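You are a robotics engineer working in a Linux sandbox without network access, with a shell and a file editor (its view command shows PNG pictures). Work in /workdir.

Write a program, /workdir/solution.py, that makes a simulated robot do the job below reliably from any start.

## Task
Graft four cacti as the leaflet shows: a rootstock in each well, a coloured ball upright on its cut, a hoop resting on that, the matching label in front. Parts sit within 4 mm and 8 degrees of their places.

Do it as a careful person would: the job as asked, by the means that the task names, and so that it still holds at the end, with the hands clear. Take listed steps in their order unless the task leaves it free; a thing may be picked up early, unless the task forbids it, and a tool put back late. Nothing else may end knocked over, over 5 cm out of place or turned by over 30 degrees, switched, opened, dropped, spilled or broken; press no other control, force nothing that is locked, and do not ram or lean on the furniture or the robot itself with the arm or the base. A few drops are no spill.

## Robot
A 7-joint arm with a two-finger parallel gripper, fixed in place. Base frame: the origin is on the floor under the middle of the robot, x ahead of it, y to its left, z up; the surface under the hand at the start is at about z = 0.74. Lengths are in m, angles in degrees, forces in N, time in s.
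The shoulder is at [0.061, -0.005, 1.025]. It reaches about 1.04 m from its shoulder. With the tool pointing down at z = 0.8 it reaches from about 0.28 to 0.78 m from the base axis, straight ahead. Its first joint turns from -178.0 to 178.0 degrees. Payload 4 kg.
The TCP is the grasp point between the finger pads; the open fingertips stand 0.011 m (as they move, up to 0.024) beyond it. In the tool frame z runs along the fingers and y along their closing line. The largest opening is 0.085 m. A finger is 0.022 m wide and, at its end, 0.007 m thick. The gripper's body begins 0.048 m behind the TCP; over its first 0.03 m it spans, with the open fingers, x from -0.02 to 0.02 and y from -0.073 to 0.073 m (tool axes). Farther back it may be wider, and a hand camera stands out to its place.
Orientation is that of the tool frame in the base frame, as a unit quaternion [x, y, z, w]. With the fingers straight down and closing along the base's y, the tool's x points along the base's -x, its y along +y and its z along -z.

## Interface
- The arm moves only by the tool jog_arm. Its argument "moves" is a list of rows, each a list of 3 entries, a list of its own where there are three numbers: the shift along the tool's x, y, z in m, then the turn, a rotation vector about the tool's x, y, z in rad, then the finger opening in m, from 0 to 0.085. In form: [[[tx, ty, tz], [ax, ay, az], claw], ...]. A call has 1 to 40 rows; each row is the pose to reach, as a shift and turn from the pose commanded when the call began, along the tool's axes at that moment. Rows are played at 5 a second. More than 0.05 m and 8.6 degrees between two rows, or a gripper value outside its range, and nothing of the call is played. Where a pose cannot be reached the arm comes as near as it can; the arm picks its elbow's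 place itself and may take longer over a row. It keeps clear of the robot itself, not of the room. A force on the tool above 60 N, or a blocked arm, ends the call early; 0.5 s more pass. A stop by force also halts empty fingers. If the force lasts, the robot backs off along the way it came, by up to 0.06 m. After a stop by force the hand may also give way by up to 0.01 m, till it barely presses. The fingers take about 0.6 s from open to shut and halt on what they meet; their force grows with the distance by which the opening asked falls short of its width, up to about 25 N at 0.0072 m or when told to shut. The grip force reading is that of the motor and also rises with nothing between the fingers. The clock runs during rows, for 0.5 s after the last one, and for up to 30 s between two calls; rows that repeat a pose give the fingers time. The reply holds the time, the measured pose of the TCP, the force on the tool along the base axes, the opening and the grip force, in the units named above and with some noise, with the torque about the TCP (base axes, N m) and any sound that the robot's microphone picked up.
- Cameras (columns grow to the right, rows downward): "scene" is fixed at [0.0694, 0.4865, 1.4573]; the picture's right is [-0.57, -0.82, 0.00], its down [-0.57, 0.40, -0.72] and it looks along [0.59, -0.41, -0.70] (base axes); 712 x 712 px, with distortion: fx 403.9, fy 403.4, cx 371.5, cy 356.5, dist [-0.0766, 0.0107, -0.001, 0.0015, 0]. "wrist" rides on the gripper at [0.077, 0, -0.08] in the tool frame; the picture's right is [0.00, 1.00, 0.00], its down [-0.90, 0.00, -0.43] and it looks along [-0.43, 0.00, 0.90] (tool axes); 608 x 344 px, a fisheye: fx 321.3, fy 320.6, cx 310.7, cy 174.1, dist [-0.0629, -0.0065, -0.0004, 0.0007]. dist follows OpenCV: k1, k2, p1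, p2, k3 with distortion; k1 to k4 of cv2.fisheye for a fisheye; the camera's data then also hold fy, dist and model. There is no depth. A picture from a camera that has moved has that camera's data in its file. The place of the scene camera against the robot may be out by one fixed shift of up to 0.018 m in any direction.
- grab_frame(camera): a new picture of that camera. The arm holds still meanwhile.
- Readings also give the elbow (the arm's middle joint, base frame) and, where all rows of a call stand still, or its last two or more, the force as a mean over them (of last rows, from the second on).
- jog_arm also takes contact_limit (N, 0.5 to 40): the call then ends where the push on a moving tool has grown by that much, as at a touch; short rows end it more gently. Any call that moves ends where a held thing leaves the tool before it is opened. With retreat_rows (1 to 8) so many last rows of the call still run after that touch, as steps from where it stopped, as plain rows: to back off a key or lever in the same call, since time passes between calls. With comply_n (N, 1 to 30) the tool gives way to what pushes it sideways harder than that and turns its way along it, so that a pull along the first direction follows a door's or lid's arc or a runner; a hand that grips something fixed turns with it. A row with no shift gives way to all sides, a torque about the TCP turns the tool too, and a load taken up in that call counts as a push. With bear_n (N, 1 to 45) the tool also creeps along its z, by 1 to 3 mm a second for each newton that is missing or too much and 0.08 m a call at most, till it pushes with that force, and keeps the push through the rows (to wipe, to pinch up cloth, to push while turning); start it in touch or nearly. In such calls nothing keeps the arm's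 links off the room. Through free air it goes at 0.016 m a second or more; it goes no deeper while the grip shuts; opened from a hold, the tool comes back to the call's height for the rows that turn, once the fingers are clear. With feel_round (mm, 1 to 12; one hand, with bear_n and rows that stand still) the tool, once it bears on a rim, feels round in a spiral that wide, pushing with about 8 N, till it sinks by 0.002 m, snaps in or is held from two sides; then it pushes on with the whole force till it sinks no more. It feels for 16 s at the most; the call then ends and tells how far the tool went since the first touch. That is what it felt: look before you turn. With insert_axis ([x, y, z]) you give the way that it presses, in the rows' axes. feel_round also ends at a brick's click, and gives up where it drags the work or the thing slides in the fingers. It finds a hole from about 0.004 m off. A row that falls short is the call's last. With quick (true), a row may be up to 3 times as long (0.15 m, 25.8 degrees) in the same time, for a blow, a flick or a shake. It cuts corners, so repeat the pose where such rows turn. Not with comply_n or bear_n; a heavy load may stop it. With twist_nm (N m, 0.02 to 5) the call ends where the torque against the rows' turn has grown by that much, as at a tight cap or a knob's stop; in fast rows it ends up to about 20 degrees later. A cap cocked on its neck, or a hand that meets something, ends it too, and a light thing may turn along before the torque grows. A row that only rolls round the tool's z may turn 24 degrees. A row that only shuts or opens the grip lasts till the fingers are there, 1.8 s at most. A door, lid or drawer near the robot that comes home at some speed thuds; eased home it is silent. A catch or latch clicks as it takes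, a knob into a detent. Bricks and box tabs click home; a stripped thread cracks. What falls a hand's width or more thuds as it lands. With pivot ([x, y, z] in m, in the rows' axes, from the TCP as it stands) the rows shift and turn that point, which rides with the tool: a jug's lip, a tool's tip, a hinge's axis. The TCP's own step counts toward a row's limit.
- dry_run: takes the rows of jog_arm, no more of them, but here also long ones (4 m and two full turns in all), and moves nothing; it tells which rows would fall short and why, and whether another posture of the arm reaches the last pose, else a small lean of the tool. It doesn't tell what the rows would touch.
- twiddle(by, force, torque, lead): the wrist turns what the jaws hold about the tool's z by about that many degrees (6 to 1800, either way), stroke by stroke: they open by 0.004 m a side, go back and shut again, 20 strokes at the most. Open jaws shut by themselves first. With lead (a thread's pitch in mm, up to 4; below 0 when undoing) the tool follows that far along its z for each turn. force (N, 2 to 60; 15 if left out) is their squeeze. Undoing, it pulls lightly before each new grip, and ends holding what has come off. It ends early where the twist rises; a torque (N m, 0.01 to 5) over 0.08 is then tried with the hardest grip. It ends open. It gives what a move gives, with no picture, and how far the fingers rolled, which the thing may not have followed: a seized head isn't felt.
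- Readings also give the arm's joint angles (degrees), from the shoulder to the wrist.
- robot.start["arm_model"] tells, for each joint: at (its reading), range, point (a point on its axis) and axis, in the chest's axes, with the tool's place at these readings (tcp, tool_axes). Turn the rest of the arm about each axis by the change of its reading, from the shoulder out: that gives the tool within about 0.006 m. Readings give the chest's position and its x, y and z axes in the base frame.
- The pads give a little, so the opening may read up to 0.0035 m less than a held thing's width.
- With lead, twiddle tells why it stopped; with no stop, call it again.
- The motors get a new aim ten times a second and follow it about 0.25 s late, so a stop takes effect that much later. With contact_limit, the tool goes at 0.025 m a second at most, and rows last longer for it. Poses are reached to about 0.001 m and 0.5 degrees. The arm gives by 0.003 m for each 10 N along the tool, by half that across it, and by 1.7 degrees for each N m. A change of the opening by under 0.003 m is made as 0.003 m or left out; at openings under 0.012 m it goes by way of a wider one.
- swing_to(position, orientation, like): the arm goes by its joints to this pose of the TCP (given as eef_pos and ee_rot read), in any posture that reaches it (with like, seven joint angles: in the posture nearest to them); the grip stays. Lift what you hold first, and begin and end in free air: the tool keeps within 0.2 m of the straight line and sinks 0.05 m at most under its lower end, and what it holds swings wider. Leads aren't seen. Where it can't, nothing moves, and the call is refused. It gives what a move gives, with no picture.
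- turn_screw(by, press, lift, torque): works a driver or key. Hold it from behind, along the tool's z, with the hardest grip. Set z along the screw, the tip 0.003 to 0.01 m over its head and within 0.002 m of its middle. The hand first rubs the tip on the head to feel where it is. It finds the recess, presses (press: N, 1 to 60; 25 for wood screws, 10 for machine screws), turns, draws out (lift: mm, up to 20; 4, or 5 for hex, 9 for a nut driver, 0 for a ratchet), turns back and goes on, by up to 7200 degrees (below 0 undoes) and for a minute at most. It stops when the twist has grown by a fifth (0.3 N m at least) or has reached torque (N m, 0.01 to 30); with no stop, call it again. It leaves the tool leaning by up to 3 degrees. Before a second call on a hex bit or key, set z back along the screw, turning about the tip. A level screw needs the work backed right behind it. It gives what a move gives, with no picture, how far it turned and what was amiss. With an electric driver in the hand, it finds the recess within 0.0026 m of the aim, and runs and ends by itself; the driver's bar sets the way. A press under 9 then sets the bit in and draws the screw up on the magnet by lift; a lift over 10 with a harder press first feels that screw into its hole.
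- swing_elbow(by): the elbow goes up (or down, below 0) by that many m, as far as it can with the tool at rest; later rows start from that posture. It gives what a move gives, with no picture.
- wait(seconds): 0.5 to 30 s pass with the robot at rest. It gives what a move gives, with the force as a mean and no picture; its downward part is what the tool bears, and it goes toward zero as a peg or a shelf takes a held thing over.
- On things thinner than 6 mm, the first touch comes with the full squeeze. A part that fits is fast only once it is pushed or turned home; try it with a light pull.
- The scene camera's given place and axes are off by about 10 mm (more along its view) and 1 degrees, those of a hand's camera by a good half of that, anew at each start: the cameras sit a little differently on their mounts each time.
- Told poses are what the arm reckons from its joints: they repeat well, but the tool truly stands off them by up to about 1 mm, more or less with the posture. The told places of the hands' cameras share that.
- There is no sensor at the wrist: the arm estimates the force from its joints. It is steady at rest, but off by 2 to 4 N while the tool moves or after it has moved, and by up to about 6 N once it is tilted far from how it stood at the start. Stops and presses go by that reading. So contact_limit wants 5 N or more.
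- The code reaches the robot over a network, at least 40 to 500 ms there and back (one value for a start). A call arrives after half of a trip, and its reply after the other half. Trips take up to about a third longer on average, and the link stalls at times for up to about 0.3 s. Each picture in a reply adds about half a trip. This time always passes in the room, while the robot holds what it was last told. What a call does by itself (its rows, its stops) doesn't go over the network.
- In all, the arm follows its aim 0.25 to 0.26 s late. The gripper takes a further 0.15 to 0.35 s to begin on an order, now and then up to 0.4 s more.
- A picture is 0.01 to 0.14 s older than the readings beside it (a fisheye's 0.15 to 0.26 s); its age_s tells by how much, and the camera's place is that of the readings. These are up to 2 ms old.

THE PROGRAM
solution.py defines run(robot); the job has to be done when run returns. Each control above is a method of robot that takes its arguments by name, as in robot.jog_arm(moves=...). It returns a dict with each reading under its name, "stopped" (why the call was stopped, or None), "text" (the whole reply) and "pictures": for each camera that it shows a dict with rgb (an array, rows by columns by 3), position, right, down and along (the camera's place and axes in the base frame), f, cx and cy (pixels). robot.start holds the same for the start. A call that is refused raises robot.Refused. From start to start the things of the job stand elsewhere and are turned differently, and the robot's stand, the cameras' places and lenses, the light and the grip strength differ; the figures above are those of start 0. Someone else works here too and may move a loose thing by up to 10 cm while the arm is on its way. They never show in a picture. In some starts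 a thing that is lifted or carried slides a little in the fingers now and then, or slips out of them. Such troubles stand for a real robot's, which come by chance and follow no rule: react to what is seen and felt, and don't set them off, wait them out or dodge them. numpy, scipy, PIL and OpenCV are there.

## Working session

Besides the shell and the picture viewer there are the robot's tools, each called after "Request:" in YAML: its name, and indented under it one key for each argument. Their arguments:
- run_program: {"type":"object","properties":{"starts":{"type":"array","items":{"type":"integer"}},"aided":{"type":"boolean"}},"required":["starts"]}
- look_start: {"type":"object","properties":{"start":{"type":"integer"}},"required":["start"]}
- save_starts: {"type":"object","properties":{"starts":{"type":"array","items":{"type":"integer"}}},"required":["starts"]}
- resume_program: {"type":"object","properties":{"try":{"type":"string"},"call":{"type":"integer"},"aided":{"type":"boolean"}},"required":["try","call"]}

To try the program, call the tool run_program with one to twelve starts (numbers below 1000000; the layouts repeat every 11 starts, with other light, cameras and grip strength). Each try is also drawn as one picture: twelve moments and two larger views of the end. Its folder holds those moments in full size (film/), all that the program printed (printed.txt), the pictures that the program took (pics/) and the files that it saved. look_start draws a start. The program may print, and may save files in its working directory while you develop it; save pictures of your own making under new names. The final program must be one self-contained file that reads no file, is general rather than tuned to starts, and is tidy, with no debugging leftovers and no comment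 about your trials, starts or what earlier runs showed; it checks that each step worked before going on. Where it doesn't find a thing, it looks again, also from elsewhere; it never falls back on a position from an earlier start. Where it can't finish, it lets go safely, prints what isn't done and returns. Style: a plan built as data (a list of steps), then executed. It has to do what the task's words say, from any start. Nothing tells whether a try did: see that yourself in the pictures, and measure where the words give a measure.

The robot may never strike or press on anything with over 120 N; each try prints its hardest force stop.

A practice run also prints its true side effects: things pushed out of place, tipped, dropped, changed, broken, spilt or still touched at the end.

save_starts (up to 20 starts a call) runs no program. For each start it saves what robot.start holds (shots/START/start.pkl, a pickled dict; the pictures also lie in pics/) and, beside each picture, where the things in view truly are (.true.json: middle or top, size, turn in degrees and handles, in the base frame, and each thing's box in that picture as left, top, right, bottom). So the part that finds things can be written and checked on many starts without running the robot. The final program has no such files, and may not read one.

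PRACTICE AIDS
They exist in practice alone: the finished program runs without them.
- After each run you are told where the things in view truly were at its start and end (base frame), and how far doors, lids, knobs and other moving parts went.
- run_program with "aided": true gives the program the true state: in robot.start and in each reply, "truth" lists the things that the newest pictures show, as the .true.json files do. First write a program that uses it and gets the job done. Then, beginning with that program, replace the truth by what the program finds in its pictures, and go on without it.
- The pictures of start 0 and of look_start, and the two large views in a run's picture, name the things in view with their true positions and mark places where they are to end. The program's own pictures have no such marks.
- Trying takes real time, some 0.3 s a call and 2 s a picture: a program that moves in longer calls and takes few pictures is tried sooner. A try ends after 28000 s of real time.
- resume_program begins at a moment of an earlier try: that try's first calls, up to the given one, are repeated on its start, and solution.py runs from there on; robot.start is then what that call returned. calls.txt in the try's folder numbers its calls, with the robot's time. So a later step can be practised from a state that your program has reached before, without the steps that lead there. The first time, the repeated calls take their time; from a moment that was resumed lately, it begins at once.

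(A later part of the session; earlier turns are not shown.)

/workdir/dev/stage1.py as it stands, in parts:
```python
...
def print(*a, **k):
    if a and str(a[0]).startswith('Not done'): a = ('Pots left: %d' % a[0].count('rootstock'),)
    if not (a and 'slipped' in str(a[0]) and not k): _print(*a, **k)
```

Request:
run_program:
  starts: [176,184,185,186]
  aided: true

```text
start 176: the program ran to its end; ended at 1421 s after 543 calls; force stops 0; side effects: none; picture: runs/046_start176/film.png
truly, at the start (base frame, m): potted rootstock middle [0.776, -0.052, 0.785], turned -69.0 degrees; red cactus ball middle [0.553, 0.107, 0.753], turned -122.0 degrees; grafting hoop middle [0.553, -0.415, 0.812], turned -13.0 degrees; red plant label middle [0.454, -0.442, 0.782], turned -103.0 degrees; potted rootstock middle [0.714, 0.206, 0.785], turned -80.0 degrees; yellow cactus ball middle [0.619, 0.06, 0.753], turned -114.0 degrees; grafting hoop middle [0.542, -0.464, 0.812], turned -13.0 degrees; yellow plant label middle [0.432, -0.539, 0.782], turned -103.0 degrees; potted rootstock middle [0.782, 0.087, 0.785], turned -95.0 degrees; pink cactus ball middle [0.577, 0.167, 0.753], turned -79.0 degrees; grafting hoop middle [0.53, -0.513, 0.812], turned -13.0 degrees; pink plant label middle [0.466, -0.393, 0.782], turned -103.0 degrees; potted rootstock middle [0.842, 0.152, 0.785], turned -110.0 degrees; orange cactus ball middle [0.538, 0.05, 0.753], turned -127.0 degrees; grafting hoop middle [0.519, -0.561, 0.812], turned -13.0 degrees; orange plant label middle [0.443, -0.49, 0.782], turned -103.0 degrees
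truly, at the end (base frame, m): potted rootstock middle [0.579, -0.274, 0.795], turned -102.0 degrees; red cactus ball middle [0.635, -0.043, 0.853], turned -135.0 degrees; grafting hoop middle [0.635, -0.042, 0.818], turned -13.0 degrees; red plant label middle [0.571, -0.027, 0.788], turned -103.0 degrees; potted rootstock middle [0.617, -0.12, 0.795], turned -108.0 degrees; yellow cactus ball middle [0.616, -0.12, 0.853], turned 68.0 degrees; grafting hoop middle [0.617, -0.121, 0.818], turned -13.0 degrees; yellow plant label middle [0.552, -0.105, 0.788], turned -103.0 degrees; potted rootstock middle [0.598, -0.198, 0.795], turned -104.0 degrees; pink cactus ball middle [0.598, -0.198, 0.853], turned -123.0 degrees; grafting hoop middle [0.598, -0.199, 0.818], turned -13.0 degrees; pink plant label middle [0.534, -0.183, 0.788], turned -103.0 degrees; potted rootstock middle [0.636, -0.041, 0.795], turned 170.0 degrees; orange cactus ball middle [0.58, -0.276, 0.853], turned -150.0 degrees; grafting hoop middle [0.58, -0.275, 0.818], turned -13.0 degrees; orange plant label middle [0.516, -0.26, 0.788], turned -103.0 degrees
Trouble with the rootstock at well 4: it is no longer there.
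Trouble with the rootstock at well 3: it slipped out of the fingers.
Trouble with the rootstock at well 1: it slipped out of the fingers.
Trouble with the orange ball at well 4: it slipped out of the fingers.
Trouble with the orange ball at well 4: it slipped out of the fingers.
Trouble with the pink label at well 3: it slipped out of the fingers.
All four cacti are grafted.

start 184: the program ran to its end; ended at 1812 s after 805 calls; force stops 0; side effects: none; picture: runs/046_start184/film.png
truly, at the start (base frame, m): potted rootstock middle [0.621, 0.067, 0.785], turned -118.0 degrees; red cactus ball middle [0.484, 0.23, 0.753], turned -127.0 degrees; grafting hoop middle [0.533, -0.427, 0.812], turned -9.0 degrees; red plant label middle [0.436, -0.46, 0.782], turned -99.0 degrees; potted rootstock middle [0.651, 0.166, 0.785], turned -90.0 degrees; yellow cactus ball middle [0.444, 0.077, 0.753], turned 107.0 degrees; grafting hoop middle [0.525, -0.476, 0.812], turned -9.0 degrees; yellow plant label middle [0.421, -0.559, 0.782], turned -99.0 degrees; potted rootstock middle [0.703, -0.007, 0.785], turned -95.0 degrees; pink cactus ball middle [0.579, 0.256, 0.753], turned -122.0 degrees; grafting hoop middle [0.517, -0.526, 0.812], turned -9.0 degrees; pink plant label middle [0.444, -0.411, 0.782], turned -99.0 degrees; potted rootstock middle [0.741, 0.176, 0.785], turned 143.0 degrees; orange cactus ball middle [0.543, 0.1, 0.753], turned -96.0 degrees; grafting hoop middle [0.509, -0.575, 0.812], turned -9.0 degrees; orange plant label middle [0.428, -0.51, 0.782], turned -99.0 degrees
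truly, at the end (base frame, m): potted rootstock middle [0.563, -0.206, 0.795], turned -157.0 degrees; red cactus ball middle [0.589, -0.049, 0.853], turned -167.0 degrees; grafting hoop middle [0.589, -0.049, 0.818], turned -9.0 degrees; red plant label middle [0.525, -0.038, 0.788], turned -99.0 degrees; potted rootstock middle [0.576, -0.128, 0.795], turned -128.0 degrees; yellow cactus ball middle [0.576, -0.128, 0.853], turned 83.0 degrees; grafting hoop middle [0.576, -0.128, 0.818], turned -9.0 degrees; yellow plant label middle [0.51, -0.118, 0.788], turned -99.0 degrees; potted rootstock middle [0.551, -0.285, 0.795], turned -89.0 degrees; pink cactus ball middle [0.563, -0.207, 0.853], turned -175.0 degrees; grafting hoop middle [0.563, -0.208, 0.818], turned -9.0 degrees; pink plant label middle [0.498, -0.197, 0.788], turned -99.0 degrees; potted rootstock middle [0.589, -0.048, 0.795], turned 134.0 degrees; orange cactus ball middle [0.552, -0.285, 0.853], turned -69.0 degrees; grafting hoop middle [0.55, -0.287, 0.818], turned -9.0 degrees; orange plant label middle [0.484, -0.275, 0.788], turned -99.0 degrees
Trouble with the orange ball at well 4: it slipped out of the fingers.
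Trouble with the orange ball at well 4: it slipped out of the fingers.
Trouble with the orange ball at well 4: it is no longer there.
Trouble with the orange ball at well 4: it slipped out of the fingers.
Trouble with the orange ball at well 4: it slipped out of the fingers.
Trouble with the hoop at well 4: it slipped out of the fingers.
Trouble with the orange label at well 4: it slipped out of the fingers.
All four cacti are grafted.

start 185: the program ran to its end; ended at 1485 s after 649 calls; force stops 0; side effects: none; picture: runs/046_start185/film.png
truly, at the start (base frame, m): potted rootstock middle [0.765, 0.01, 0.785], turned -131.0 degrees; red cactus ball middle [0.626, 0.108, 0.753], turned -100.0 degrees; grafting hoop middle [0.542, -0.381, 0.812], turned -10.0 degrees; red plant label middle [0.445, -0.412, 0.782], turned -100.0 degrees; potted rootstock middle [0.646, 0.195, 0.785], turned -80.0 degrees; yellow cactus ball middle [0.549, 0.118, 0.753], turned 4.0 degrees; grafting hoop middle [0.533, -0.43, 0.812], turned -10.0 degrees; yellow plant label middle [0.427, -0.51, 0.782], turned -100.0 degrees; potted rootstock middle [0.725, 0.107, 0.785], turned 52.0 degrees; pink cactus ball middle [0.695, 0.331, 0.753], turned -103.0 degrees; grafting hoop middle [0.524, -0.479, 0.812], turned -10.0 degrees; pink plant label middle [0.454, -0.363, 0.782], turned -100.0 degrees; potted rootstock middle [0.854, 0.117, 0.785], turned 62.0 degrees; orange cactus ball middle [0.448, 0.108, 0.753], turned -133.0 degrees; grafting hoop middle [0.515, -0.528, 0.812], turned -10.0 degrees; orange plant label middle [0.436, -0.461, 0.782], turned -100.0 degrees
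truly, at the end (base frame, m): potted rootstock middle [0.563, -0.24, 0.795], turned -172.0 degrees; red cactus ball middle [0.606, -0.004, 0.853], turned -126.0 degrees; grafting hoop middle [0.605, -0.004, 0.818], turned -10.0 degrees; red plant label middle [0.541, 0.008, 0.788], turned -100.0 degrees; potted rootstock middle [0.591, -0.082, 0.795], turned -105.0 degrees; yellow cactus ball middle [0.592, -0.083, 0.853], turned 6.0 degrees; grafting hoop middle [0.591, -0.083, 0.818], turned -10.0 degrees; yellow plant label middle [0.527, -0.071, 0.788], turned -101.0 degrees; potted rootstock middle [0.577, -0.161, 0.795], turned 39.0 degrees; pink cactus ball middle [0.577, -0.161, 0.853], turned -158.0 degrees; grafting hoop middle [0.577, -0.161, 0.818], turned -10.0 degrees; pink plant label middle [0.512, -0.15, 0.788], turned -100.0 degrees; potted rootstock middle [0.606, -0.003, 0.795], turned -113.0 degrees; orange cactus ball middle [0.563, -0.241, 0.853], turned -173.0 degrees; grafting hoop middle [0.563, -0.239, 0.818], turned -10.0 degrees; orange plant label middle [0.498, -0.229, 0.788], turned -100.0 degrees
Trouble with the rootstock at well 3: it slipped out of the fingers.
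Trouble with the yellow ball at well 2: it slipped out of the fingers.
Trouble with the hoop at well 1: it slipped out of the fingers.
Trouble with the yellow label at well 2: it slipped out of the fingers.
All four cacti are grafted.

start 186: the program ran to its end; ended at 1290 s after 571 calls; force stops 0; side effects: none; picture: runs/046_start186/film.png
truly, at the start (base frame, m): potted rootstock middle [0.615, 0.065, 0.785], turned -97.0 degrees; red cactus ball middle [0.426, 0.084, 0.753], turned -90.0 degrees; grafting hoop middle [0.567, -0.428, 0.812], turned -4.0 degrees; red plant label middle [0.473, -0.469, 0.782], turned -94.0 degrees; potted rootstock middle [0.624, 0.209, 0.785], turned -123.0 degrees; yellow cactus ball middle [0.484, 0.059, 0.753], turned -127.0 degrees; grafting hoop middle [0.563, -0.478, 0.812], turned -4.0 degrees; yellow plant label middle [0.466, -0.569, 0.782], turned -94.0 degrees; potted rootstock middle [0.719, 0.008, 0.785], turned 79.0 degrees; pink cactus ball middle [0.638, 0.3, 0.753], turned 145.0 degrees; grafting hoop middle [0.559, -0.527, 0.812], turned -4.0 degrees; pink plant label middle [0.477, -0.419, 0.782], turned -94.0 degrees; potted rootstock middle [0.704, 0.138, 0.785], turned -86.0 degrees; orange cactus ball middle [0.623, 0.128, 0.753], turned -125.0 degrees; grafting hoop middle [0.555, -0.577, 0.812], turned -4.0 degrees; orange plant label middle [0.47, -0.519, 0.782], turned -94.0 degrees
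truly, at the end (base frame, m): potted rootstock middle [0.578, -0.205, 0.795], turned -132.0 degrees; red cactus ball middle [0.59, -0.046, 0.853], turned -171.0 degrees; grafting hoop middle [0.59, -0.047, 0.818], turned -4.0 degrees; red plant label middle [0.524, -0.042, 0.788], turned -94.0 degrees; potted rootstock middle [0.591, -0.046, 0.795], turned -143.0 degrees; yellow cactus ball middle [0.585, -0.126, 0.853], turned -125.0 degrees; grafting hoop middle [0.584, -0.126, 0.818], turned -4.0 degrees; yellow plant label middle [0.519, -0.122, 0.788], turned -94.0 degrees; potted rootstock middle [0.573, -0.285, 0.795], turned 9.0 degrees; pink cactus ball middle [0.578, -0.207, 0.853], turned 96.0 degrees; grafting hoop middle [0.578, -0.206, 0.818], turned -4.0 degrees; pink plant label middle [0.513, -0.201, 0.788], turned -94.0 degrees; potted rootstock middle [0.585, -0.125, 0.795], turned -105.0 degrees; orange cactus ball middle [0.574, -0.284, 0.853], turned -159.0 degrees; grafting hoop middle [0.572, -0.286, 0.818], turned -4.0 degrees; orange plant label middle [0.507, -0.281, 0.788], turned -94.0 degrees
Trouble with the rootstock at well 4: it is no longer there.
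Trouble with the red ball at well 1: it slipped out of the fingers.
Trouble with the red ball at well 1: it slipped out of the fingers.
Trouble with the red ball at well 1: it slipped out of the fingers.
Trouble with the yellow ball at well 2: it slipped out of the fingers.
All four cacti are grafted.
```

```bash
cd /workdir && export OMP_NUM_THREADS=1 && python3 dev/final.py; grep -n "DEV\|truth\|inject" solution.py | head; wc -l solution.py
```

```text
2021 lines; longest 109 ; over 110: []
[]
2021 solution.py
```

```bash
cd /workdir && cat dev/final.py; cat dev/measure.py; ls src bak
```

```text
import glob,re,ast,collections
s=''.join(open(f).read() for f in sorted(glob.glob('/workdir/src/*.py')))
s=''.join(l for l in s.splitlines(True) if not l.rstrip().endswith('# DEV'))
s=re.sub(r'\n+(# -----)',r'\n\n\n\1',s); s=re.sub(r'\n{4,}','\n\n\n',s).rstrip()+'\n'
open('/workdir/solution.py','w').write(s)
t=ast.parse(s); words=collections.Counter(re.findall(r'\w+',s))
for n in ast.walk(t):
    names=[n.name] if isinstance(n,(ast.FunctionDef,ast.ClassDef)) else [a.asname or a.name for a in n.names] if isinstance(n,(ast.Import,ast.ImportFrom)) else [n.id] if isinstance(n,ast.Name) and isinstance(n.ctx,ast.Store) else [n.attr] if isinstance(n,ast.Attribute) and isinstance(n.ctx,ast.Store) else []
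    for x in names:
        if words[x]<2 and x!='run': print('unused',x)
    if isinstance(n,ast.FunctionDef):
        st={m.id for m in ast.walk(n) if isinstance(m,ast.Name) and isinstance(m.ctx,ast.Store)}; ld={m.id for m in ast.walk(n) if isinstance(m,ast.Name) and isinstance(m.ctx,ast.Load)}
        if st-ld-{'_'}: print('unused local',n.name,st-ld)
L=s.splitlines(); print(len(L),'lines; longest',max(map(len,L)),'; over 110:',[i+1 for i,l in enumerate(L) if len(l)>110])
print([l for l in L if re.search(r'note\(|truly|truth|open\(|DEV|trial|start \d',l)])
import sys,pickle,numpy as np
LAY=pickle.load(open('/workdir/dev/layouts.pkl','rb'))
for line in sys.stdin:
    s,*v=map(int,line.split()); P=np.array(v).reshape(4,4,2)/1000
    p,yaw=LAY[s%11][:2]; c,n=np.cos(np.radians(yaw)),np.sin(np.radians(yaw))
    L=(P-p[:2])@np.array([[c,-n],[n,c]]); row=np.array([.12,.04,-.04,-.12]); out=[]
    for k,(name,x) in enumerate((('pot',0),('ball',0),('hoop',0),('label',-.066))):
        q=L[:,k] if k in(1,3) else L[np.argsort(-L[:,k,1]),k]
        out.append('%s %.1f'%(name,1000*np.hypot(q[:,0]-x,q[:,1]-row).max()))
    print(s,'worst mm:',*out)
bak:
final_030.py
final_040.py
src1
src2
src3
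src4
src5
src6
src7
src8

src:
00_head.py
10_geometry.py
20_view.py
30_block.py
40_sight.py
50_arm.py
60_bench.py
70_parts.py
80_handling.py
85_stock.py
90_run.py
```

```bash
cd /workdir && cp solution.py bak/final_047.py && python3 -c "import solution; print('ok')" && tail -n 130 solution.py
```

```text
ok

    def __str__(self):
        return f"the {self.part} at well {self.well + 1}"

    @property
    def cover(self):
        """The step whose hoop comes to rest above this step's part, if there is one."""
        return Step(3, Hoop(), self.well) if isinstance(self.part, Plant) else None

    def seat(self, bench):
        return self.part.seat(BLOCK, bench.block, self.well)

    def is_near(self, bench, thing, reach):
        """Is the thing this step's part, standing within reach of its seat?"""
        return (thing.kind == self.part and thing.stands
                and np.linalg.norm(thing.frame.place - self.seat(bench).place) < reach)


PLAN = [*(Step(1, Rootstock(), well) for well in reversed(range(len(ORDER)))),
        *(Step(2, Ball(colour), well) for well, colour in enumerate(ORDER)),
        *(Step(3, Hoop(), well) for well in range(len(ORDER))),
        *(Step(4, Label(colour), well) for well, colour in enumerate(ORDER))]
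MOST_TRIES = 8


def next_step(bench, tries):
    """The first step that is not done though those before it at its well are, or None."""
    undone = [step for step in PLAN if step not in bench.seated]
    due = [step for step in undone if tries[step] < MOST_TRIES
           and not any(other.well == step.well and other.stage < step.stage for other in undone)]
    ready = [thing.kind for thing in bench.loose if thing.stands]
    return min(due, key=lambda step: (step.stage, tries[step] // 3, step.part not in ready), default=None)


def make_room(bench, thing):
    """Take off the seated part that most hinders picking up a thing; tells whether there was one."""
    removable = {step: other for step, other in bench.seated.items() if step.stage > 1}
    way = find_way(bench.without(*removable.values()), thing, *remedies(bench, thing))
    if way is None:
        return False
    grip, _ = way
    hands = [grip.hand.carried_by(grip.pose.frame).shifted(height * UP) for height in APPROACH]
    step = min(removable, key=lambda step: min(map(removable[step].gap, hands)))
    return relocate(bench, bench.seated.get(step.cover, removable[step]), store_berths)


def free(bench, thing):
    """Make a hemmed-in thing easier to pick up; tells whether there was a way to."""
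    return make_room(bench, thing) or nudge(bench, thing)


def clear_fallen(bench, tries):
    """Bring the topmost fallen part a move nearer to standing; tells whether anything was moved.

    A part that can't be moved is forgotten now and then, so that it gets a fresh look.
    """
    fallen = [thing for thing in bench.loose if not thing.stands and tries[thing.kind] < 3 * MOST_TRIES]
    for thing in sorted(fallen, key=lambda thing: -thing.frame.place[2]):
        tries[thing.kind] += 1
        if relocate(bench, thing, *remedies(bench, thing)) or free(bench, thing):
            return True
        if tries[thing.kind] % 3 == 0:
            bench.forget(thing)
    return False


def advance(bench, step):
    """Seat the step's part, or else make the move that has to come before that."""
    if step.cover in bench.seated:
        if relocate(bench, bench.seated[step.cover], store_berths):
            return
        raise Trouble("the hoop above it can't be taken off")

    def berths(bench, grip):
        spins = step.part.spins if isinstance(step.part, Plant) else [0]
        return seat_berths(bench, grip, [(BLOCK, step.well)], spins)

    things = [thing for thing in bench.loose if thing.kind == step.part]
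    things.sort(key=lambda thing: apart(thing.frame.place, bench.block.place))
    if any(relocate(bench, thing, berths) for thing in things if thing.stands):
        return
    hemmed_in = (thing for thing in things if not find_way(bench, thing, *remedies(bench, thing)))
    if not any(free(bench, thing) for thing in hemmed_in):
        raise Trouble("it can't be reached" if things else "it is not found")


def survey(bench):
    """Find the block, the rack and the parts."""
    for _ in range(3):
        try:
            bench.loose = []
            bench.find_block()
            find_rack(bench)
            find_plants(bench)
            return
        except Trouble as trouble:
            print(f"Trouble with looking round: {trouble}.")
    raise Trouble("the block and the rack are not found")


def execute(bench):
    """Work through the plan, taking stock after each move to see what it has achieved."""
    tries, vain_searches = Counter(), Counter()
    current = not missing(bench)
    for _ in range(len(PLAN) * MOST_TRIES):
        step = None
        try:
            if not current:
                take_stock(bench, vain_searches)
            step, current = next_step(bench, tries), False
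            if step is None:
                return
            if not clear_fallen(bench, tries):
                tries[step] += 1
                advance(bench, step)
        except (Trouble, ValueError, cv2.error) as trouble:
            print(f"Trouble with {step or 'looking round'}: {trouble}.")
            let_go(bench)


def run(robot):
    bench = Bench(robot)
    try:
        survey(bench)
        execute(bench)
    except (Trouble, robot.Refused) as trouble:
        print(f"Can't go on: {trouble}.")
        let_go(bench)
    undone = [str(step) for step in PLAN if step not in bench.seated]
    print(f"Not done: {', '.join(undone)}." if undone else "All four cacti are grafted.")
```

Request:
run_program:
  starts: [7001,7002,7003,7004,7005,7006,7007,7008,7009,7010,7011]

```text
start 7001: the program ran to its end; ended at 900 s after 403 calls; force stops 0; side effects: none; picture: runs/047_start7001/film.png
truly, at the start (base frame, m): potted rootstock middle [0.613, 0.084, 0.785], turned -21.0 degrees; red cactus ball middle [0.419, 0.072, 0.753], turned -95.0 degrees; grafting hoop middle [0.577, -0.434, 0.812], turned 0.0 degrees; red plant label middle [0.487, -0.482, 0.782], turned -90.0 degrees; potted rootstock middle [0.591, 0.221, 0.785], turned -91.0 degrees; yellow cactus ball middle [0.386, -0.022, 0.753], turned 22.0 degrees; grafting hoop middle [0.577, -0.484, 0.812], turned 0.0 degrees; yellow plant label middle [0.487, -0.582, 0.782], turned -90.0 degrees; potted rootstock middle [0.69, 0.069, 0.785], turned -99.0 degrees; pink cactus ball middle [0.597, 0.297, 0.753], turned -86.0 degrees; grafting hoop middle [0.577, -0.534, 0.812], turned 0.0 degrees; pink plant label middle [0.487, -0.432, 0.782], turned -90.0 degrees;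 potted rootstock middle [0.712, 0.215, 0.785], turned -110.0 degrees; orange cactus ball middle [0.53, 0.158, 0.753], turned -102.0 degrees; grafting hoop middle [0.577, -0.584, 0.812], turned 0.0 degrees; orange plant label middle [0.487, -0.532, 0.782], turned -90.0 degrees
truly, at the end (base frame, m): potted rootstock middle [0.572, -0.291, 0.795], turned -67.0 degrees; red cactus ball middle [0.571, -0.053, 0.853], turned -110.0 degrees; grafting hoop middle [0.573, -0.052, 0.818], turned 0.0 degrees; red plant label middle [0.506, -0.051, 0.788], turned -90.0 degrees; potted rootstock middle [0.572, -0.131, 0.795], turned -121.0 degrees; yellow cactus ball middle [0.571, -0.131, 0.853], turned 7.0 degrees; grafting hoop middle [0.572, -0.132, 0.818], turned 0.0 degrees; yellow plant label middle [0.506, -0.132, 0.788], turned -90.0 degrees; potted rootstock middle [0.572, -0.211, 0.795], turned -129.0 degrees; pink cactus ball middle [0.572, -0.212, 0.853], turned -132.0 degrees; grafting hoop middle [0.573, -0.212, 0.818], turned 0.0 degrees; pink plant label middle [0.506, -0.211, 0.788], turned -90.0 degrees; potted rootstock middle [0.572, -0.051, 0.795], turned -138.0 degrees; orange cactus ball middle [0.571, -0.292, 0.853], turned -147.0 degrees; grafting hoop middle [0.572, -0.292, 0.818], turned 0.0 degrees; orange plant label middle [0.505, -0.292, 0.788], turned -90.0 degrees
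Trouble with the rootstock at well 1: it is no longer there.
All four cacti are grafted.

start 7002: the program ran to its end; ended at 1068 s after 480 calls; force stops 0; side effects: none; picture: runs/047_start7002/film.png
truly, at the start (base frame, m): potted rootstock middle [0.583, 0.108, 0.785], turned -93.0 degrees; red cactus ball middle [0.541, 0.221, 0.753], turned -78.0 degrees; grafting hoop middle [0.621, -0.405, 0.812], turned 4.0 degrees; red plant label middle [0.535, -0.459, 0.782], turned -86.0 degrees; potted rootstock middle [0.604, 0.194, 0.785], turned -166.0 degrees; yellow cactus ball middle [0.428, -0.015, 0.753], turned -88.0 degrees; grafting hoop middle [0.625, -0.455, 0.812], turned 4.0 degrees; yellow plant label middle [0.541, -0.559, 0.782], turned -86.0 degrees; potted rootstock middle [0.685, 0.055, 0.785], turned -70.0 degrees; pink cactus ball middle [0.439, 0.196, 0.753], turned -110.0 degrees; grafting hoop middle [0.628, -0.505, 0.812], turned 4.0 degrees; pink plant label middle [0.531, -0.409, 0.782], turned -86.0 degrees; potted rootstock middle [0.725, 0.249, 0.785], turned -61.0 degrees; orange cactus ball middle [0.455, 0.14, 0.753], turned -117.0 degrees; grafting hoop middle [0.631, -0.555, 0.812], turned 4.0 degrees; orange plant label middle [0.538, -0.509, 0.782], turned -86.0 degrees
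truly, at the end (base frame, m): potted rootstock middle [0.602, -0.183, 0.795], turned -119.0 degrees; red cactus ball middle [0.591, -0.024, 0.853], turned -105.0 degrees; grafting hoop middle [0.591, -0.025, 0.818], turned 4.0 degrees; red plant label middle [0.525, -0.028, 0.788], turned -86.0 degrees; potted rootstock middle [0.596, -0.103, 0.795], turned 167.0 degrees; yellow cactus ball middle [0.596, -0.104, 0.853], turned -99.0 degrees; grafting hoop middle [0.596, -0.104, 0.818], turned 4.0 degrees; yellow plant label middle [0.531, -0.108, 0.788], turned -87.0 degrees; potted rootstock middle [0.607, -0.263, 0.795], turned -97.0 degrees; pink cactus ball middle [0.601, -0.184, 0.853], turned -153.0 degrees; grafting hoop middle [0.602, -0.184, 0.818], turned 4.0 degrees; pink plant label middle [0.537, -0.188, 0.788], turned -86.0 degrees; potted rootstock middle [0.59, -0.024, 0.795], turned -88.0 degrees; orange cactus ball middle [0.607, -0.264, 0.853], turned -158.0 degrees; grafting hoop middle [0.607, -0.263, 0.818], turned 4.0 degrees; orange plant label middle [0.541, -0.268, 0.788], turned -86.0 degrees
Trouble with the hoop at well 1: it slipped out of the fingers.
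Trouble with the orange label at well 4: it slipped out of the fingers.
All four cacti are grafted.

start 7003: the program ran to its end; ended at 881 s after 387 calls; force stops 0; side effects: none; picture: runs/047_start7003/film.png
truly, at the start (base frame, m): potted rootstock middle [0.624, 0.231, 0.785], turned -112.0 degrees; red cactus ball middle [0.514, 0.337, 0.753], turned -78.0 degrees; grafting hoop middle [0.654, -0.265, 0.812], turned 4.0 degrees; red plant label middle [0.568, -0.32, 0.782], turned -86.0 degrees; potted rootstock middle [0.627, 0.379, 0.785], turned -38.0 degrees; yellow cactus ball middle [0.429, 0.139, 0.753], turned -104.0 degrees; grafting hoop middle [0.658, -0.315, 0.812], turned 4.0 degrees; yellow plant label middle [0.575, -0.42, 0.782], turned -86.0 degrees; potted rootstock middle [0.752, 0.274, 0.785], turned -69.0 degrees; pink cactus ball middle [0.467, 0.445, 0.753], turned -123.0 degrees; grafting hoop middle [0.661, -0.365, 0.812], turned 4.0 degrees; pink plant label middle [0.564, -0.27, 0.782], turned -86.0 degrees; potted rootstock middle [0.754, 0.378, 0.785], turned -106.0 degrees; orange cactus ball middle [0.423, 0.24, 0.753], turned -123.0 degrees; grafting hoop middle [0.665, -0.415, 0.812], turned 4.0 degrees; orange plant label middle [0.571, -0.37, 0.782], turned -86.0 degrees
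truly, at the end (base frame, m): potted rootstock middle [0.638, -0.123, 0.795], turned -138.0 degrees; red cactus ball middle [0.62, 0.115, 0.853], turned -104.0 degrees; grafting hoop middle [0.621, 0.115, 0.818], turned 4.0 degrees; red plant label middle [0.555, 0.11, 0.788], turned -86.0 degrees; potted rootstock middle [0.627, 0.036, 0.795], turned -64.0 degrees; yellow cactus ball middle [0.627, 0.035, 0.853], turned -115.0 degrees; grafting hoop middle [0.626, 0.035, 0.818], turned 4.0 degrees; yellow plant label middle [0.56, 0.03, 0.788], turned -86.0 degrees; potted rootstock middle [0.632, -0.044, 0.795], turned -50.0 degrees; pink cactus ball middle [0.632, -0.044, 0.853], turned -179.0 degrees; grafting hoop middle [0.632, -0.044, 0.818], turned 4.0 degrees; pink plant label middle [0.566, -0.05, 0.788], turned -86.0 degrees; potted rootstock middle [0.62, 0.115, 0.795], turned 64.0 degrees; orange cactus ball middle [0.639, -0.125, 0.853], turned -163.0 degrees; grafting hoop middle [0.638, -0.124, 0.818], turned 4.0 degrees; orange plant label middle [0.572, -0.129, 0.788], turned -85.0 degrees
All four cacti are grafted.

start 7004: the program ran to its end; ended at 1247 s after 579 calls; force stops 0; side effects: none; picture: runs/047_start7004/film.png
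truly, at the start (base frame, m): potted rootstock middle [0.621, 0.067, 0.785], turned -117.0 degrees; red cactus ball middle [0.484, 0.23, 0.753], turned -127.0 degrees; grafting hoop middle [0.533, -0.427, 0.812], turned -9.0 degrees; red plant label middle [0.437, -0.46, 0.782], turned -99.0 degrees; potted rootstock middle [0.651, 0.166, 0.785], turned -90.0 degrees; yellow cactus ball middle [0.444, 0.078, 0.753], turned 107.0 degrees; grafting hoop middle [0.525, -0.476, 0.812], turned -9.0 degrees; yellow plant label middle [0.421, -0.559, 0.782], turned -99.0 degrees; potted rootstock middle [0.703, -0.006, 0.785], turned -95.0 degrees; pink cactus ball middle [0.579, 0.256, 0.753], turned -122.0 degrees; grafting hoop middle [0.517, -0.525, 0.812], turned -9.0 degrees; pink plant label middle [0.445, -0.411, 0.782], turned -99.0 degrees; potted rootstock middle [0.741, 0.176, 0.785], turned 143.0 degrees; orange cactus ball middle [0.543, 0.1, 0.753], turned -96.0 degrees; grafting hoop middle [0.509, -0.575, 0.812], turned -9.0 degrees; orange plant label middle [0.429, -0.509, 0.782], turned -99.0 degrees
truly, at the end (base frame, m): potted rootstock middle [0.553, -0.286, 0.795], turned -80.0 degrees; red cactus ball middle [0.588, -0.05, 0.853], turned -167.0 degrees; grafting hoop middle [0.588, -0.048, 0.818], turned -9.0 degrees; red plant label middle [0.523, -0.038, 0.788], turned -99.0 degrees; potted rootstock middle [0.575, -0.128, 0.795], turned -128.0 degrees; yellow cactus ball middle [0.575, -0.128, 0.853], turned 83.0 degrees; grafting hoop middle [0.576, -0.129, 0.818], turned -9.0 degrees; yellow plant label middle [0.511, -0.117, 0.788], turned -99.0 degrees; potted rootstock middle [0.564, -0.206, 0.795], turned -126.0 degrees; pink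 cactus ball middle [0.562, -0.207, 0.853], turned -173.0 degrees; grafting hoop middle [0.563, -0.208, 0.818], turned -9.0 degrees; pink plant label middle [0.498, -0.197, 0.788], turned -99.0 degrees; potted rootstock middle [0.589, -0.048, 0.795], turned 134.0 degrees; orange cactus ball middle [0.55, -0.287, 0.853], turned -135.0 degrees; grafting hoop middle [0.55, -0.286, 0.818], turned -9.0 degrees; orange plant label middle [0.485, -0.275, 0.788], turned -99.0 degrees
Trouble with the rootstock at well 4: it is no longer there.
Trouble with the orange label at well 4: it slipped out of the fingers.
Trouble with the orange label at well 4: it slipped out of the fingers.
All four cacti are grafted.

start 7005: the program ran to its end; ended at 1209 s after 558 calls; force stops 0; side effects: none; picture: runs/047_start7005/film.png
truly, at the start (base frame, m): potted rootstock middle [0.765, 0.01, 0.785], turned -131.0 degrees; red cactus ball middle [0.626, 0.108, 0.753], turned -100.0 degrees; grafting hoop middle [0.542, -0.381, 0.812], turned -10.0 degrees; red plant label middle [0.445, -0.412, 0.782], turned -100.0 degrees; potted rootstock middle [0.646, 0.195, 0.785], turned -80.0 degrees; yellow cactus ball middle [0.549, 0.118, 0.753], turned 4.0 degrees; grafting hoop middle [0.533, -0.43, 0.812], turned -10.0 degrees; yellow plant label middle [0.427, -0.51, 0.782], turned -100.0 degrees; potted rootstock middle [0.725, 0.107, 0.785], turned 52.0 degrees; pink cactus ball middle [0.695, 0.331, 0.753], turned -103.0 degrees; grafting hoop middle [0.524, -0.479, 0.812], turned -10.0 degrees; pink plant label middle [0.454, -0.363, 0.782], turned -100.0 degrees; potted rootstock middle [0.854, 0.117, 0.785], turned 62.0 degrees; orange cactus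 ball middle [0.448, 0.108, 0.753], turned -133.0 degrees; grafting hoop middle [0.515, -0.528, 0.812], turned -10.0 degrees; orange plant label middle [0.436, -0.461, 0.782], turned -100.0 degrees
truly, at the end (base frame, m): potted rootstock middle [0.563, -0.239, 0.795], turned -156.0 degrees; red cactus ball middle [0.606, -0.004, 0.853], turned -125.0 degrees; grafting hoop middle [0.606, -0.004, 0.818], turned -10.0 degrees; red plant label middle [0.541, 0.008, 0.788], turned -100.0 degrees; potted rootstock middle [0.592, -0.082, 0.795], turned -106.0 degrees; yellow cactus ball middle [0.591, -0.083, 0.853], turned -6.0 degrees; grafting hoop middle [0.591, -0.082, 0.818], turned -10.0 degrees; yellow plant label middle [0.527, -0.071, 0.788], turned 80.0 degrees; potted rootstock middle [0.578, -0.161, 0.795], turned 27.0 degrees; pink cactus ball middle [0.577, -0.161, 0.853], turned -159.0 degrees; grafting hoop middle [0.577, -0.161, 0.818], turned -10.0 degrees; pink plant label middle [0.513, -0.149, 0.788], turned -100.0 degrees; potted rootstock middle [0.606, -0.004, 0.795], turned 22.0 degrees; orange cactus ball middle [0.562, -0.24, 0.853], turned -173.0 degrees; grafting hoop middle [0.563, -0.24, 0.818], turned -10.0 degrees; orange plant label middle [0.498, -0.229, 0.788], turned -100.0 degrees
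Trouble with the rootstock at well 2: it is no longer there.
Trouble with the yellow label at well 2: it slipped out of the fingers.
Trouble with the yellow label at well 2: it slipped out of the fingers.
All four cacti are grafted.

start 7006: the program ran to its end; ended at 1022 s after 424 calls; force stops 0; side effects: none; picture: runs/047_start7006/film.png
truly, at the start (base frame, m): potted rootstock middle [0.615, 0.065, 0.785], turned -97.0 degrees; red cactus ball middle [0.426, 0.084, 0.753], turned -90.0 degrees; grafting hoop middle [0.567, -0.428, 0.812], turned -4.0 degrees; red plant label middle [0.473, -0.469, 0.782], turned -94.0 degrees; potted rootstock middle [0.624, 0.209, 0.785], turned -123.0 degrees; yellow cactus ball middle [0.484, 0.059, 0.753], turned -127.0 degrees; grafting hoop middle [0.563, -0.478, 0.812], turned -4.0 degrees; yellow plant label middle [0.466, -0.569, 0.782], turned -94.0 degrees; potted rootstock middle [0.719, 0.008, 0.785], turned 79.0 degrees; pink cactus ball middle [0.638, 0.3, 0.753], turned 145.0 degrees; grafting hoop middle [0.559, -0.527, 0.812], turned -4.0 degrees; pink plant label middle [0.477, -0.419, 0.782], turned -94.0 degrees; potted rootstock middle [0.704, 0.138, 0.785], turned -86.0 degrees; orange cactus ball middle [0.623, 0.128, 0.753], turned -125.0 degrees; grafting hoop middle [0.555, -0.577, 0.812], turned -4.0 degrees; orange plant label middle [0.47, -0.519, 0.782], turned -94.0 degrees
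truly, at the end (base frame, m): potted rootstock middle [0.578, -0.206, 0.795], turned -131.0 degrees; red cactus ball middle [0.59, -0.047, 0.853], turned -109.0 degrees; grafting hoop middle [0.59, -0.047, 0.818], turned -4.0 degrees; red plant label middle [0.525, -0.042, 0.788], turned -94.0 degrees; potted rootstock middle [0.59, -0.046, 0.795], turned -143.0 degrees; yellow cactus ball middle [0.584, -0.126, 0.853], turned -147.0 degrees; grafting hoop middle [0.584, -0.127, 0.818], turned -4.0 degrees; yellow plant label middle [0.52, -0.121, 0.788], turned -94.0 degrees; potted rootstock middle [0.572, -0.285, 0.795], turned 45.0 degrees; pink cactus ball middle [0.578, -0.206, 0.853], turned 95.0 degrees; grafting hoop middle [0.579, -0.207, 0.818], turned -4.0 degrees; pink plant label middle [0.512, -0.201, 0.788], turned -94.0 degrees; potted rootstock middle [0.583, -0.126, 0.795], turned -108.0 degrees; orange cactus ball middle [0.572, -0.286, 0.853], turned -159.0 degrees; grafting hoop middle [0.573, -0.286, 0.818], turned -4.0 degrees; orange plant label middle [0.505, -0.28, 0.788], turned -94.0 degrees
Trouble with the yellow label at well 2: it slipped out of the fingers.
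All four cacti are grafted.

start 7007: the program ran to its end; ended at 2117 s after 916 calls; force stops 0; side effects: none; picture: runs/047_start7007/film.png
truly, at the start (base frame, m): potted rootstock middle [0.776, -0.052, 0.785], turned -69.0 degrees; red cactus ball middle [0.553, 0.107, 0.753], turned -122.0 degrees; grafting hoop middle [0.553, -0.415, 0.812], turned -13.0 degrees; red plant label middle [0.455, -0.442, 0.782], turned -103.0 degrees; potted rootstock middle [0.714, 0.206, 0.785], turned -80.0 degrees; yellow cactus ball middle [0.619, 0.06, 0.753], turned -114.0 degrees; grafting hoop middle [0.542, -0.464, 0.812], turned -13.0 degrees; yellow plant label middle [0.432, -0.539, 0.782], turned -103.0 degrees; potted rootstock middle [0.782, 0.088, 0.785], turned -95.0 degrees; pink cactus ball middle [0.577, 0.167, 0.753], turned -79.0 degrees; grafting hoop middle [0.53, -0.513, 0.812], turned -13.0 degrees; pink plant label middle [0.466, -0.393, 0.782], turned -103.0 degrees; potted rootstock middle [0.842, 0.152, 0.785], turned -110.0 degrees; orange cactus ball middle [0.538, 0.05, 0.753], turned -127.0 degrees; grafting hoop middle [0.519, -0.561, 0.812], turned -13.0 degrees; orange plant label middle [0.443, -0.49, 0.782], turned -103.0 degrees
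truly, at the end (base frame, m): potted rootstock middle [0.581, -0.275, 0.795], turned -112.0 degrees; red cactus ball middle [0.635, -0.043, 0.853], turned -135.0 degrees; grafting hoop middle [0.635, -0.043, 0.818], turned -13.0 degrees; red plant label middle [0.57, -0.027, 0.788], turned -103.0 degrees; potted rootstock middle [0.617, -0.122, 0.795], turned -105.0 degrees; yellow cactus ball middle [0.617, -0.12, 0.853], turned 2.0 degrees; grafting hoop middle [0.617, -0.121, 0.818], turned -13.0 degrees; yellow plant label middle [0.552, -0.105, 0.788], turned -103.0 degrees; potted rootstock middle [0.599, -0.198, 0.795], turned -93.0 degrees; pink cactus ball middle [0.598, -0.198, 0.853], turned -133.0 degrees; grafting hoop middle [0.599, -0.198, 0.818], turned -13.0 degrees; pink plant label middle [0.533, -0.182, 0.788], turned -103.0 degrees; potted rootstock middle [0.636, -0.04, 0.795], turned 77.0 degrees; orange cactus ball middle [0.581, -0.276, 0.853], turned -170.0 degrees; grafting hoop middle [0.58, -0.276, 0.818], turned -13.0 degrees; orange plant label middle [0.517, -0.261, 0.788], turned -103.0 degrees
Trouble with the rootstock at well 1: it slipped out of the fingers.
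Trouble with the rootstock at well 1: it is not found.
Trouble with the rootstock at well 1: it is not found.
Trouble with the pink ball at well 3: it slipped out of the fingers.
Trouble with the hoop at well 2: the fingers did not close on it.
All four cacti are grafted.

start 7008: the program ran to its end; ended at 952 s after 417 calls; force stops 0; side effects: none; picture: runs/047_start7008/film.png
truly, at the start (base frame, m): potted rootstock middle [0.683, -0.02, 0.785], turned 15.0 degrees; red cactus ball middle [0.474, 0.1, 0.753], turned -82.0 degrees; grafting hoop middle [0.577, -0.455, 0.812], turned -1.0 degrees; red plant label middle [0.486, -0.501, 0.782], turned -91.0 degrees; potted rootstock middle [0.582, 0.05, 0.785], turned -82.0 degrees; yellow cactus ball middle [0.414, -0.012, 0.753], turned -102.0 degrees; grafting hoop middle [0.576, -0.504, 0.812], turned -1.0 degrees; yellow plant label middle [0.484, -0.601, 0.782], turned -91.0 degrees; potted rootstock middle [0.772, 0.04, 0.785], turned -104.0 degrees; pink cactus ball middle [0.56, 0.2, 0.753], turned 105.0 degrees; grafting hoop middle [0.575, -0.554, 0.812], turned -1.0 degrees; pink plant label middle [0.487, -0.451, 0.782], turned -91.0 degrees; potted rootstock middle [0.69, 0.11, 0.785], turned -77.0 degrees; orange cactus ball middle [0.587, 0.127, 0.753], turned -53.0 degrees; grafting hoop middle [0.574, -0.604, 0.812], turned -1.0 degrees; orange plant label middle [0.485, -0.551, 0.782], turned -91.0 degrees
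truly, at the end (base frame, m): potted rootstock middle [0.574, -0.311, 0.795], turned 15.0 degrees; red cactus ball middle [0.58, -0.073, 0.853], turned -98.0 degrees; grafting hoop middle [0.581, -0.072, 0.818], turned -1.0 degrees; red plant label middle [0.515, -0.071, 0.788], turned -91.0 degrees; potted rootstock middle [0.578, -0.232, 0.795], turned -113.0 degrees; yellow cactus ball middle [0.579, -0.152, 0.853], turned -119.0 degrees; grafting hoop middle [0.579, -0.153, 0.818], turned -2.0 degrees; yellow plant label middle [0.513, -0.151, 0.788], turned -91.0 degrees; potted rootstock middle [0.579, -0.152, 0.795], turned -114.0 degrees; pink cactus ball middle [0.577, -0.233, 0.853], turned 58.0 degrees; grafting hoop middle [0.578, -0.233, 0.818], turned -1.0 degrees; pink plant label middle [0.511, -0.231, 0.788], turned -91.0 degrees; potted rootstock middle [0.58, -0.071, 0.795], turned -93.0 degrees; orange cactus ball middle [0.575, -0.313, 0.853], turned -99.0 degrees; grafting hoop middle [0.576, -0.313, 0.818], turned -1.0 degrees; orange plant label middle [0.509, -0.311, 0.788], turned -91.0 degrees
Trouble with the rootstock at well 2: something is in the fingers' way.
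All four cacti are grafted.

start 7009: the program ran to its end; ended at 936 s after 429 calls; force stops 0; side effects: none; picture: runs/047_start7009/film.png
truly, at the start (base frame, m): potted rootstock middle [0.632, -0.327, 0.785], turned 116.0 degrees; red cactus ball middle [0.574, -0.196, 0.753], turned 39.0 degrees; grafting hoop middle [0.198, -0.622, 0.812], turned -54.0 degrees; red plant label middle [0.107, -0.577, 0.782], turned -144.0 degrees; potted rootstock middle [0.705, -0.297, 0.785], turned -130.0 degrees; yellow cactus ball middle [0.392, -0.263, 0.753], turned -132.0 degrees; grafting hoop middle [0.158, -0.652, 0.812], turned -54.0 degrees; yellow plant label middle [0.025, -0.636, 0.782], turned -144.0 degrees; potted rootstock middle [0.718, -0.447, 0.785], turned -142.0 degrees; pink cactus ball middle [0.664, -0.202, 0.753], turned -143.0 degrees; grafting hoop middle [0.117, -0.681, 0.812], turned -54.0 degrees; pink plant label middle [0.147, -0.548, 0.782], turned -144.0 degrees; potted rootstock middle [0.773, -0.361, 0.785], turned 113.0 degrees; orange cactus ball middle [0.523, -0.262, 0.753], turned -146.0 degrees; grafting hoop middle [0.076, -0.71, 0.812], turned -54.0 degrees; orange plant label middle [0.066, -0.606, 0.782], turned -144.0 degrees
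truly, at the end (base frame, m): potted rootstock middle [0.311, -0.535, 0.795], turned 113.0 degrees; red cactus ball middle [0.506, -0.396, 0.853], turned 15.0 degrees; grafting hoop middle [0.505, -0.396, 0.818], turned -54.0 degrees; red plant label middle [0.466, -0.341, 0.788], turned -144.0 degrees; potted rootstock middle [0.441, -0.441, 0.795], turned -155.0 degrees; yellow cactus ball middle [0.44, -0.443, 0.853], turned -141.0 degrees; grafting hoop middle [0.441, -0.443, 0.818], turned -54.0 degrees; yellow plant label middle [0.402, -0.388, 0.788], turned -144.0 degrees; potted rootstock middle [0.375, -0.489, 0.795], turned -121.0 degrees; pink cactus ball middle [0.375, -0.489, 0.853], turned 178.0 degrees; grafting hoop middle [0.375, -0.489, 0.818], turned -54.0 degrees; pink plant label middle [0.337, -0.435, 0.788], turned -144.0 degrees; potted rootstock middle [0.506, -0.396, 0.795], turned 58.0 degrees; orange cactus ball middle [0.31, -0.535, 0.853], turned 174.0 degrees; grafting hoop middle [0.31, -0.536, 0.818], turned -54.0 degrees; orange plant label middle [0.273, -0.482, 0.788], turned -144.0 degrees
Trouble with the rootstock at well 4: it is no longer there.
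All four cacti are grafted.

start 7010: the program ran to its end; ended at 1018 s after 433 calls; force stops 0; side effects: none; picture: runs/047_start7010/film.png
truly, at the start (base frame, m): potted rootstock middle [0.659, 0.135, 0.785], turned 145.0 degrees; red cactus ball middle [0.509, 0.131, 0.753], turned -168.0 degrees; grafting hoop middle [0.539, -0.38, 0.812], turned -10.0 degrees; red plant label middle [0.442, -0.411, 0.782], turned -100.0 degrees; potted rootstock middle [0.656, 0.247, 0.785], turned -100.0 degrees; yellow cactus ball middle [0.585, 0.113, 0.753], turned -108.0 degrees; grafting hoop middle [0.53, -0.429, 0.812], turned -10.0 degrees; yellow plant label middle [0.424, -0.51, 0.782], turned -100.0 degrees; potted rootstock middle [0.788, 0.091, 0.785], turned -134.0 degrees; pink cactus ball middle [0.594, 0.328, 0.753], turned 55.0 degrees; grafting hoop middle [0.521, -0.479, 0.812], turned -10.0 degrees; pink plant label middle [0.451, -0.362, 0.782], turned -100.0 degrees; potted rootstock middle [0.85, 0.169, 0.785], turned -97.0 degrees; orange cactus ball middle [0.443, 0.119, 0.753], turned -70.0 degrees; grafting hoop middle [0.512, -0.528, 0.812], turned -10.0 degrees; orange plant label middle [0.433, -0.461, 0.782], turned -100.0 degrees
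truly, at the end (base frame, m): potted rootstock middle [0.573, -0.161, 0.795], turned 122.0 degrees; red cactus ball middle [0.602, -0.003, 0.853], turned 152.0 degrees; grafting hoop middle [0.602, -0.003, 0.818], turned -10.0 degrees; red plant label middle [0.536, 0.009, 0.788], turned -100.0 degrees; potted rootstock middle [0.588, -0.081, 0.795], turned -125.0 degrees; yellow cactus ball middle [0.587, -0.082, 0.853], turned -163.0 degrees; grafting hoop middle [0.588, -0.083, 0.818], turned -10.0 degrees; yellow plant label middle [0.522, -0.07, 0.788], turned -100.0 degrees; potted rootstock middle [0.559, -0.24, 0.795], turned 141.0 degrees; pink cactus ball middle [0.572, -0.161, 0.853], turned 15.0 degrees; grafting hoop middle [0.574, -0.161, 0.818], turned -10.0 degrees; pink plant label middle [0.509, -0.149, 0.788], turned -100.0 degrees; potted rootstock middle [0.602, -0.003, 0.795], turned -167.0 degrees; orange cactus ball middle [0.559, -0.239, 0.853], turned -110.0 degrees; grafting hoop middle [0.559, -0.24, 0.818], turned -10.0 degrees; orange plant label middle [0.495, -0.228, 0.788], turned -100.0 degrees
Trouble with the rootstock at well 4: it is no longer there.
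Trouble with the orange label at well 4: something is in the fingers' way.
All four cacti are grafted.

start 7011: the program ran to its end; ended at 1512 s after 668 calls; force stops 0; side effects: none; picture: runs/047_start7011/film.png
truly, at the start (base frame, m): potted rootstock middle [0.602, 0.267, 0.785], turned -17.0 degrees; red cactus ball middle [0.488, 0.351, 0.753], turned -81.0 degrees; grafting hoop middle [0.645, -0.247, 0.812], turned 7.0 degrees; red plant label middle [0.562, -0.306, 0.782], turned -83.0 degrees; potted rootstock middle [0.559, 0.405, 0.785], turned -79.0 degrees; yellow cactus ball middle [0.497, 0.241, 0.753], turned -69.0 degrees; grafting hoop middle [0.652, -0.296, 0.812], turned 7.0 degrees; yellow plant label middle [0.575, -0.405, 0.782], turned -83.0 degrees; potted rootstock middle [0.706, 0.209, 0.785], turned -94.0 degrees; pink cactus ball middle [0.424, 0.46, 0.753], turned -10.0 degrees; grafting hoop middle [0.658, -0.346, 0.812], turned 7.0 degrees; pink plant label middle [0.556, -0.256, 0.782], turned -83.0 degrees; potted rootstock middle [0.684, 0.314, 0.785], turned -99.0 degrees; orange cactus ball middle [0.406, 0.204, 0.753], turned -101.0 degrees; grafting hoop middle [0.664, -0.396, 0.812], turned 7.0 degrees; orange plant label middle [0.569, -0.356, 0.782], turned -83.0 degrees
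truly, at the end (base frame, m): potted rootstock middle [0.613, -0.027, 0.795], turned -39.0 degrees; red cactus ball middle [0.592, 0.132, 0.853], turned -104.0 degrees; grafting hoop middle [0.592, 0.131, 0.818], turned 7.0 degrees; red plant label middle [0.527, 0.123, 0.788], turned 97.0 degrees; potted rootstock middle [0.593, 0.132, 0.795], turned -101.0 degrees; yellow cactus ball middle [0.602, 0.052, 0.853], turned -93.0 degrees; grafting hoop middle [0.603, 0.052, 0.818], turned -173.0 degrees; yellow plant label middle [0.537, 0.044, 0.788], turned -83.0 degrees; potted rootstock middle [0.623, -0.106, 0.795], turned -132.0 degrees; pink cactus ball middle [0.613, -0.027, 0.853], turned -62.0 degrees; grafting hoop middle [0.612, -0.028, 0.818], turned 7.0 degrees; pink plant label middle [0.546, -0.035, 0.788], turned -83.0 degrees; potted rootstock middle [0.603, 0.053, 0.795], turned -122.0 degrees; orange cactus ball middle [0.623, -0.107, 0.853], turned -139.0 degrees; grafting hoop middle [0.623, -0.106, 0.818], turned 7.0 degrees; orange plant label middle [0.557, -0.115, 0.788], turned -83.0 degrees
Trouble with the hoop at well 2: it slipped out of the fingers.
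Trouble with the red label at well 1: it slipped out of the fingers.
Trouble with the yellow label at well 2: the fingers did not close on it.
Trouble with the yellow label at well 2: it slipped out of the fingers.
Trouble with the pink label at well 3: it slipped out of the fingers.
All four cacti are grafted.
```

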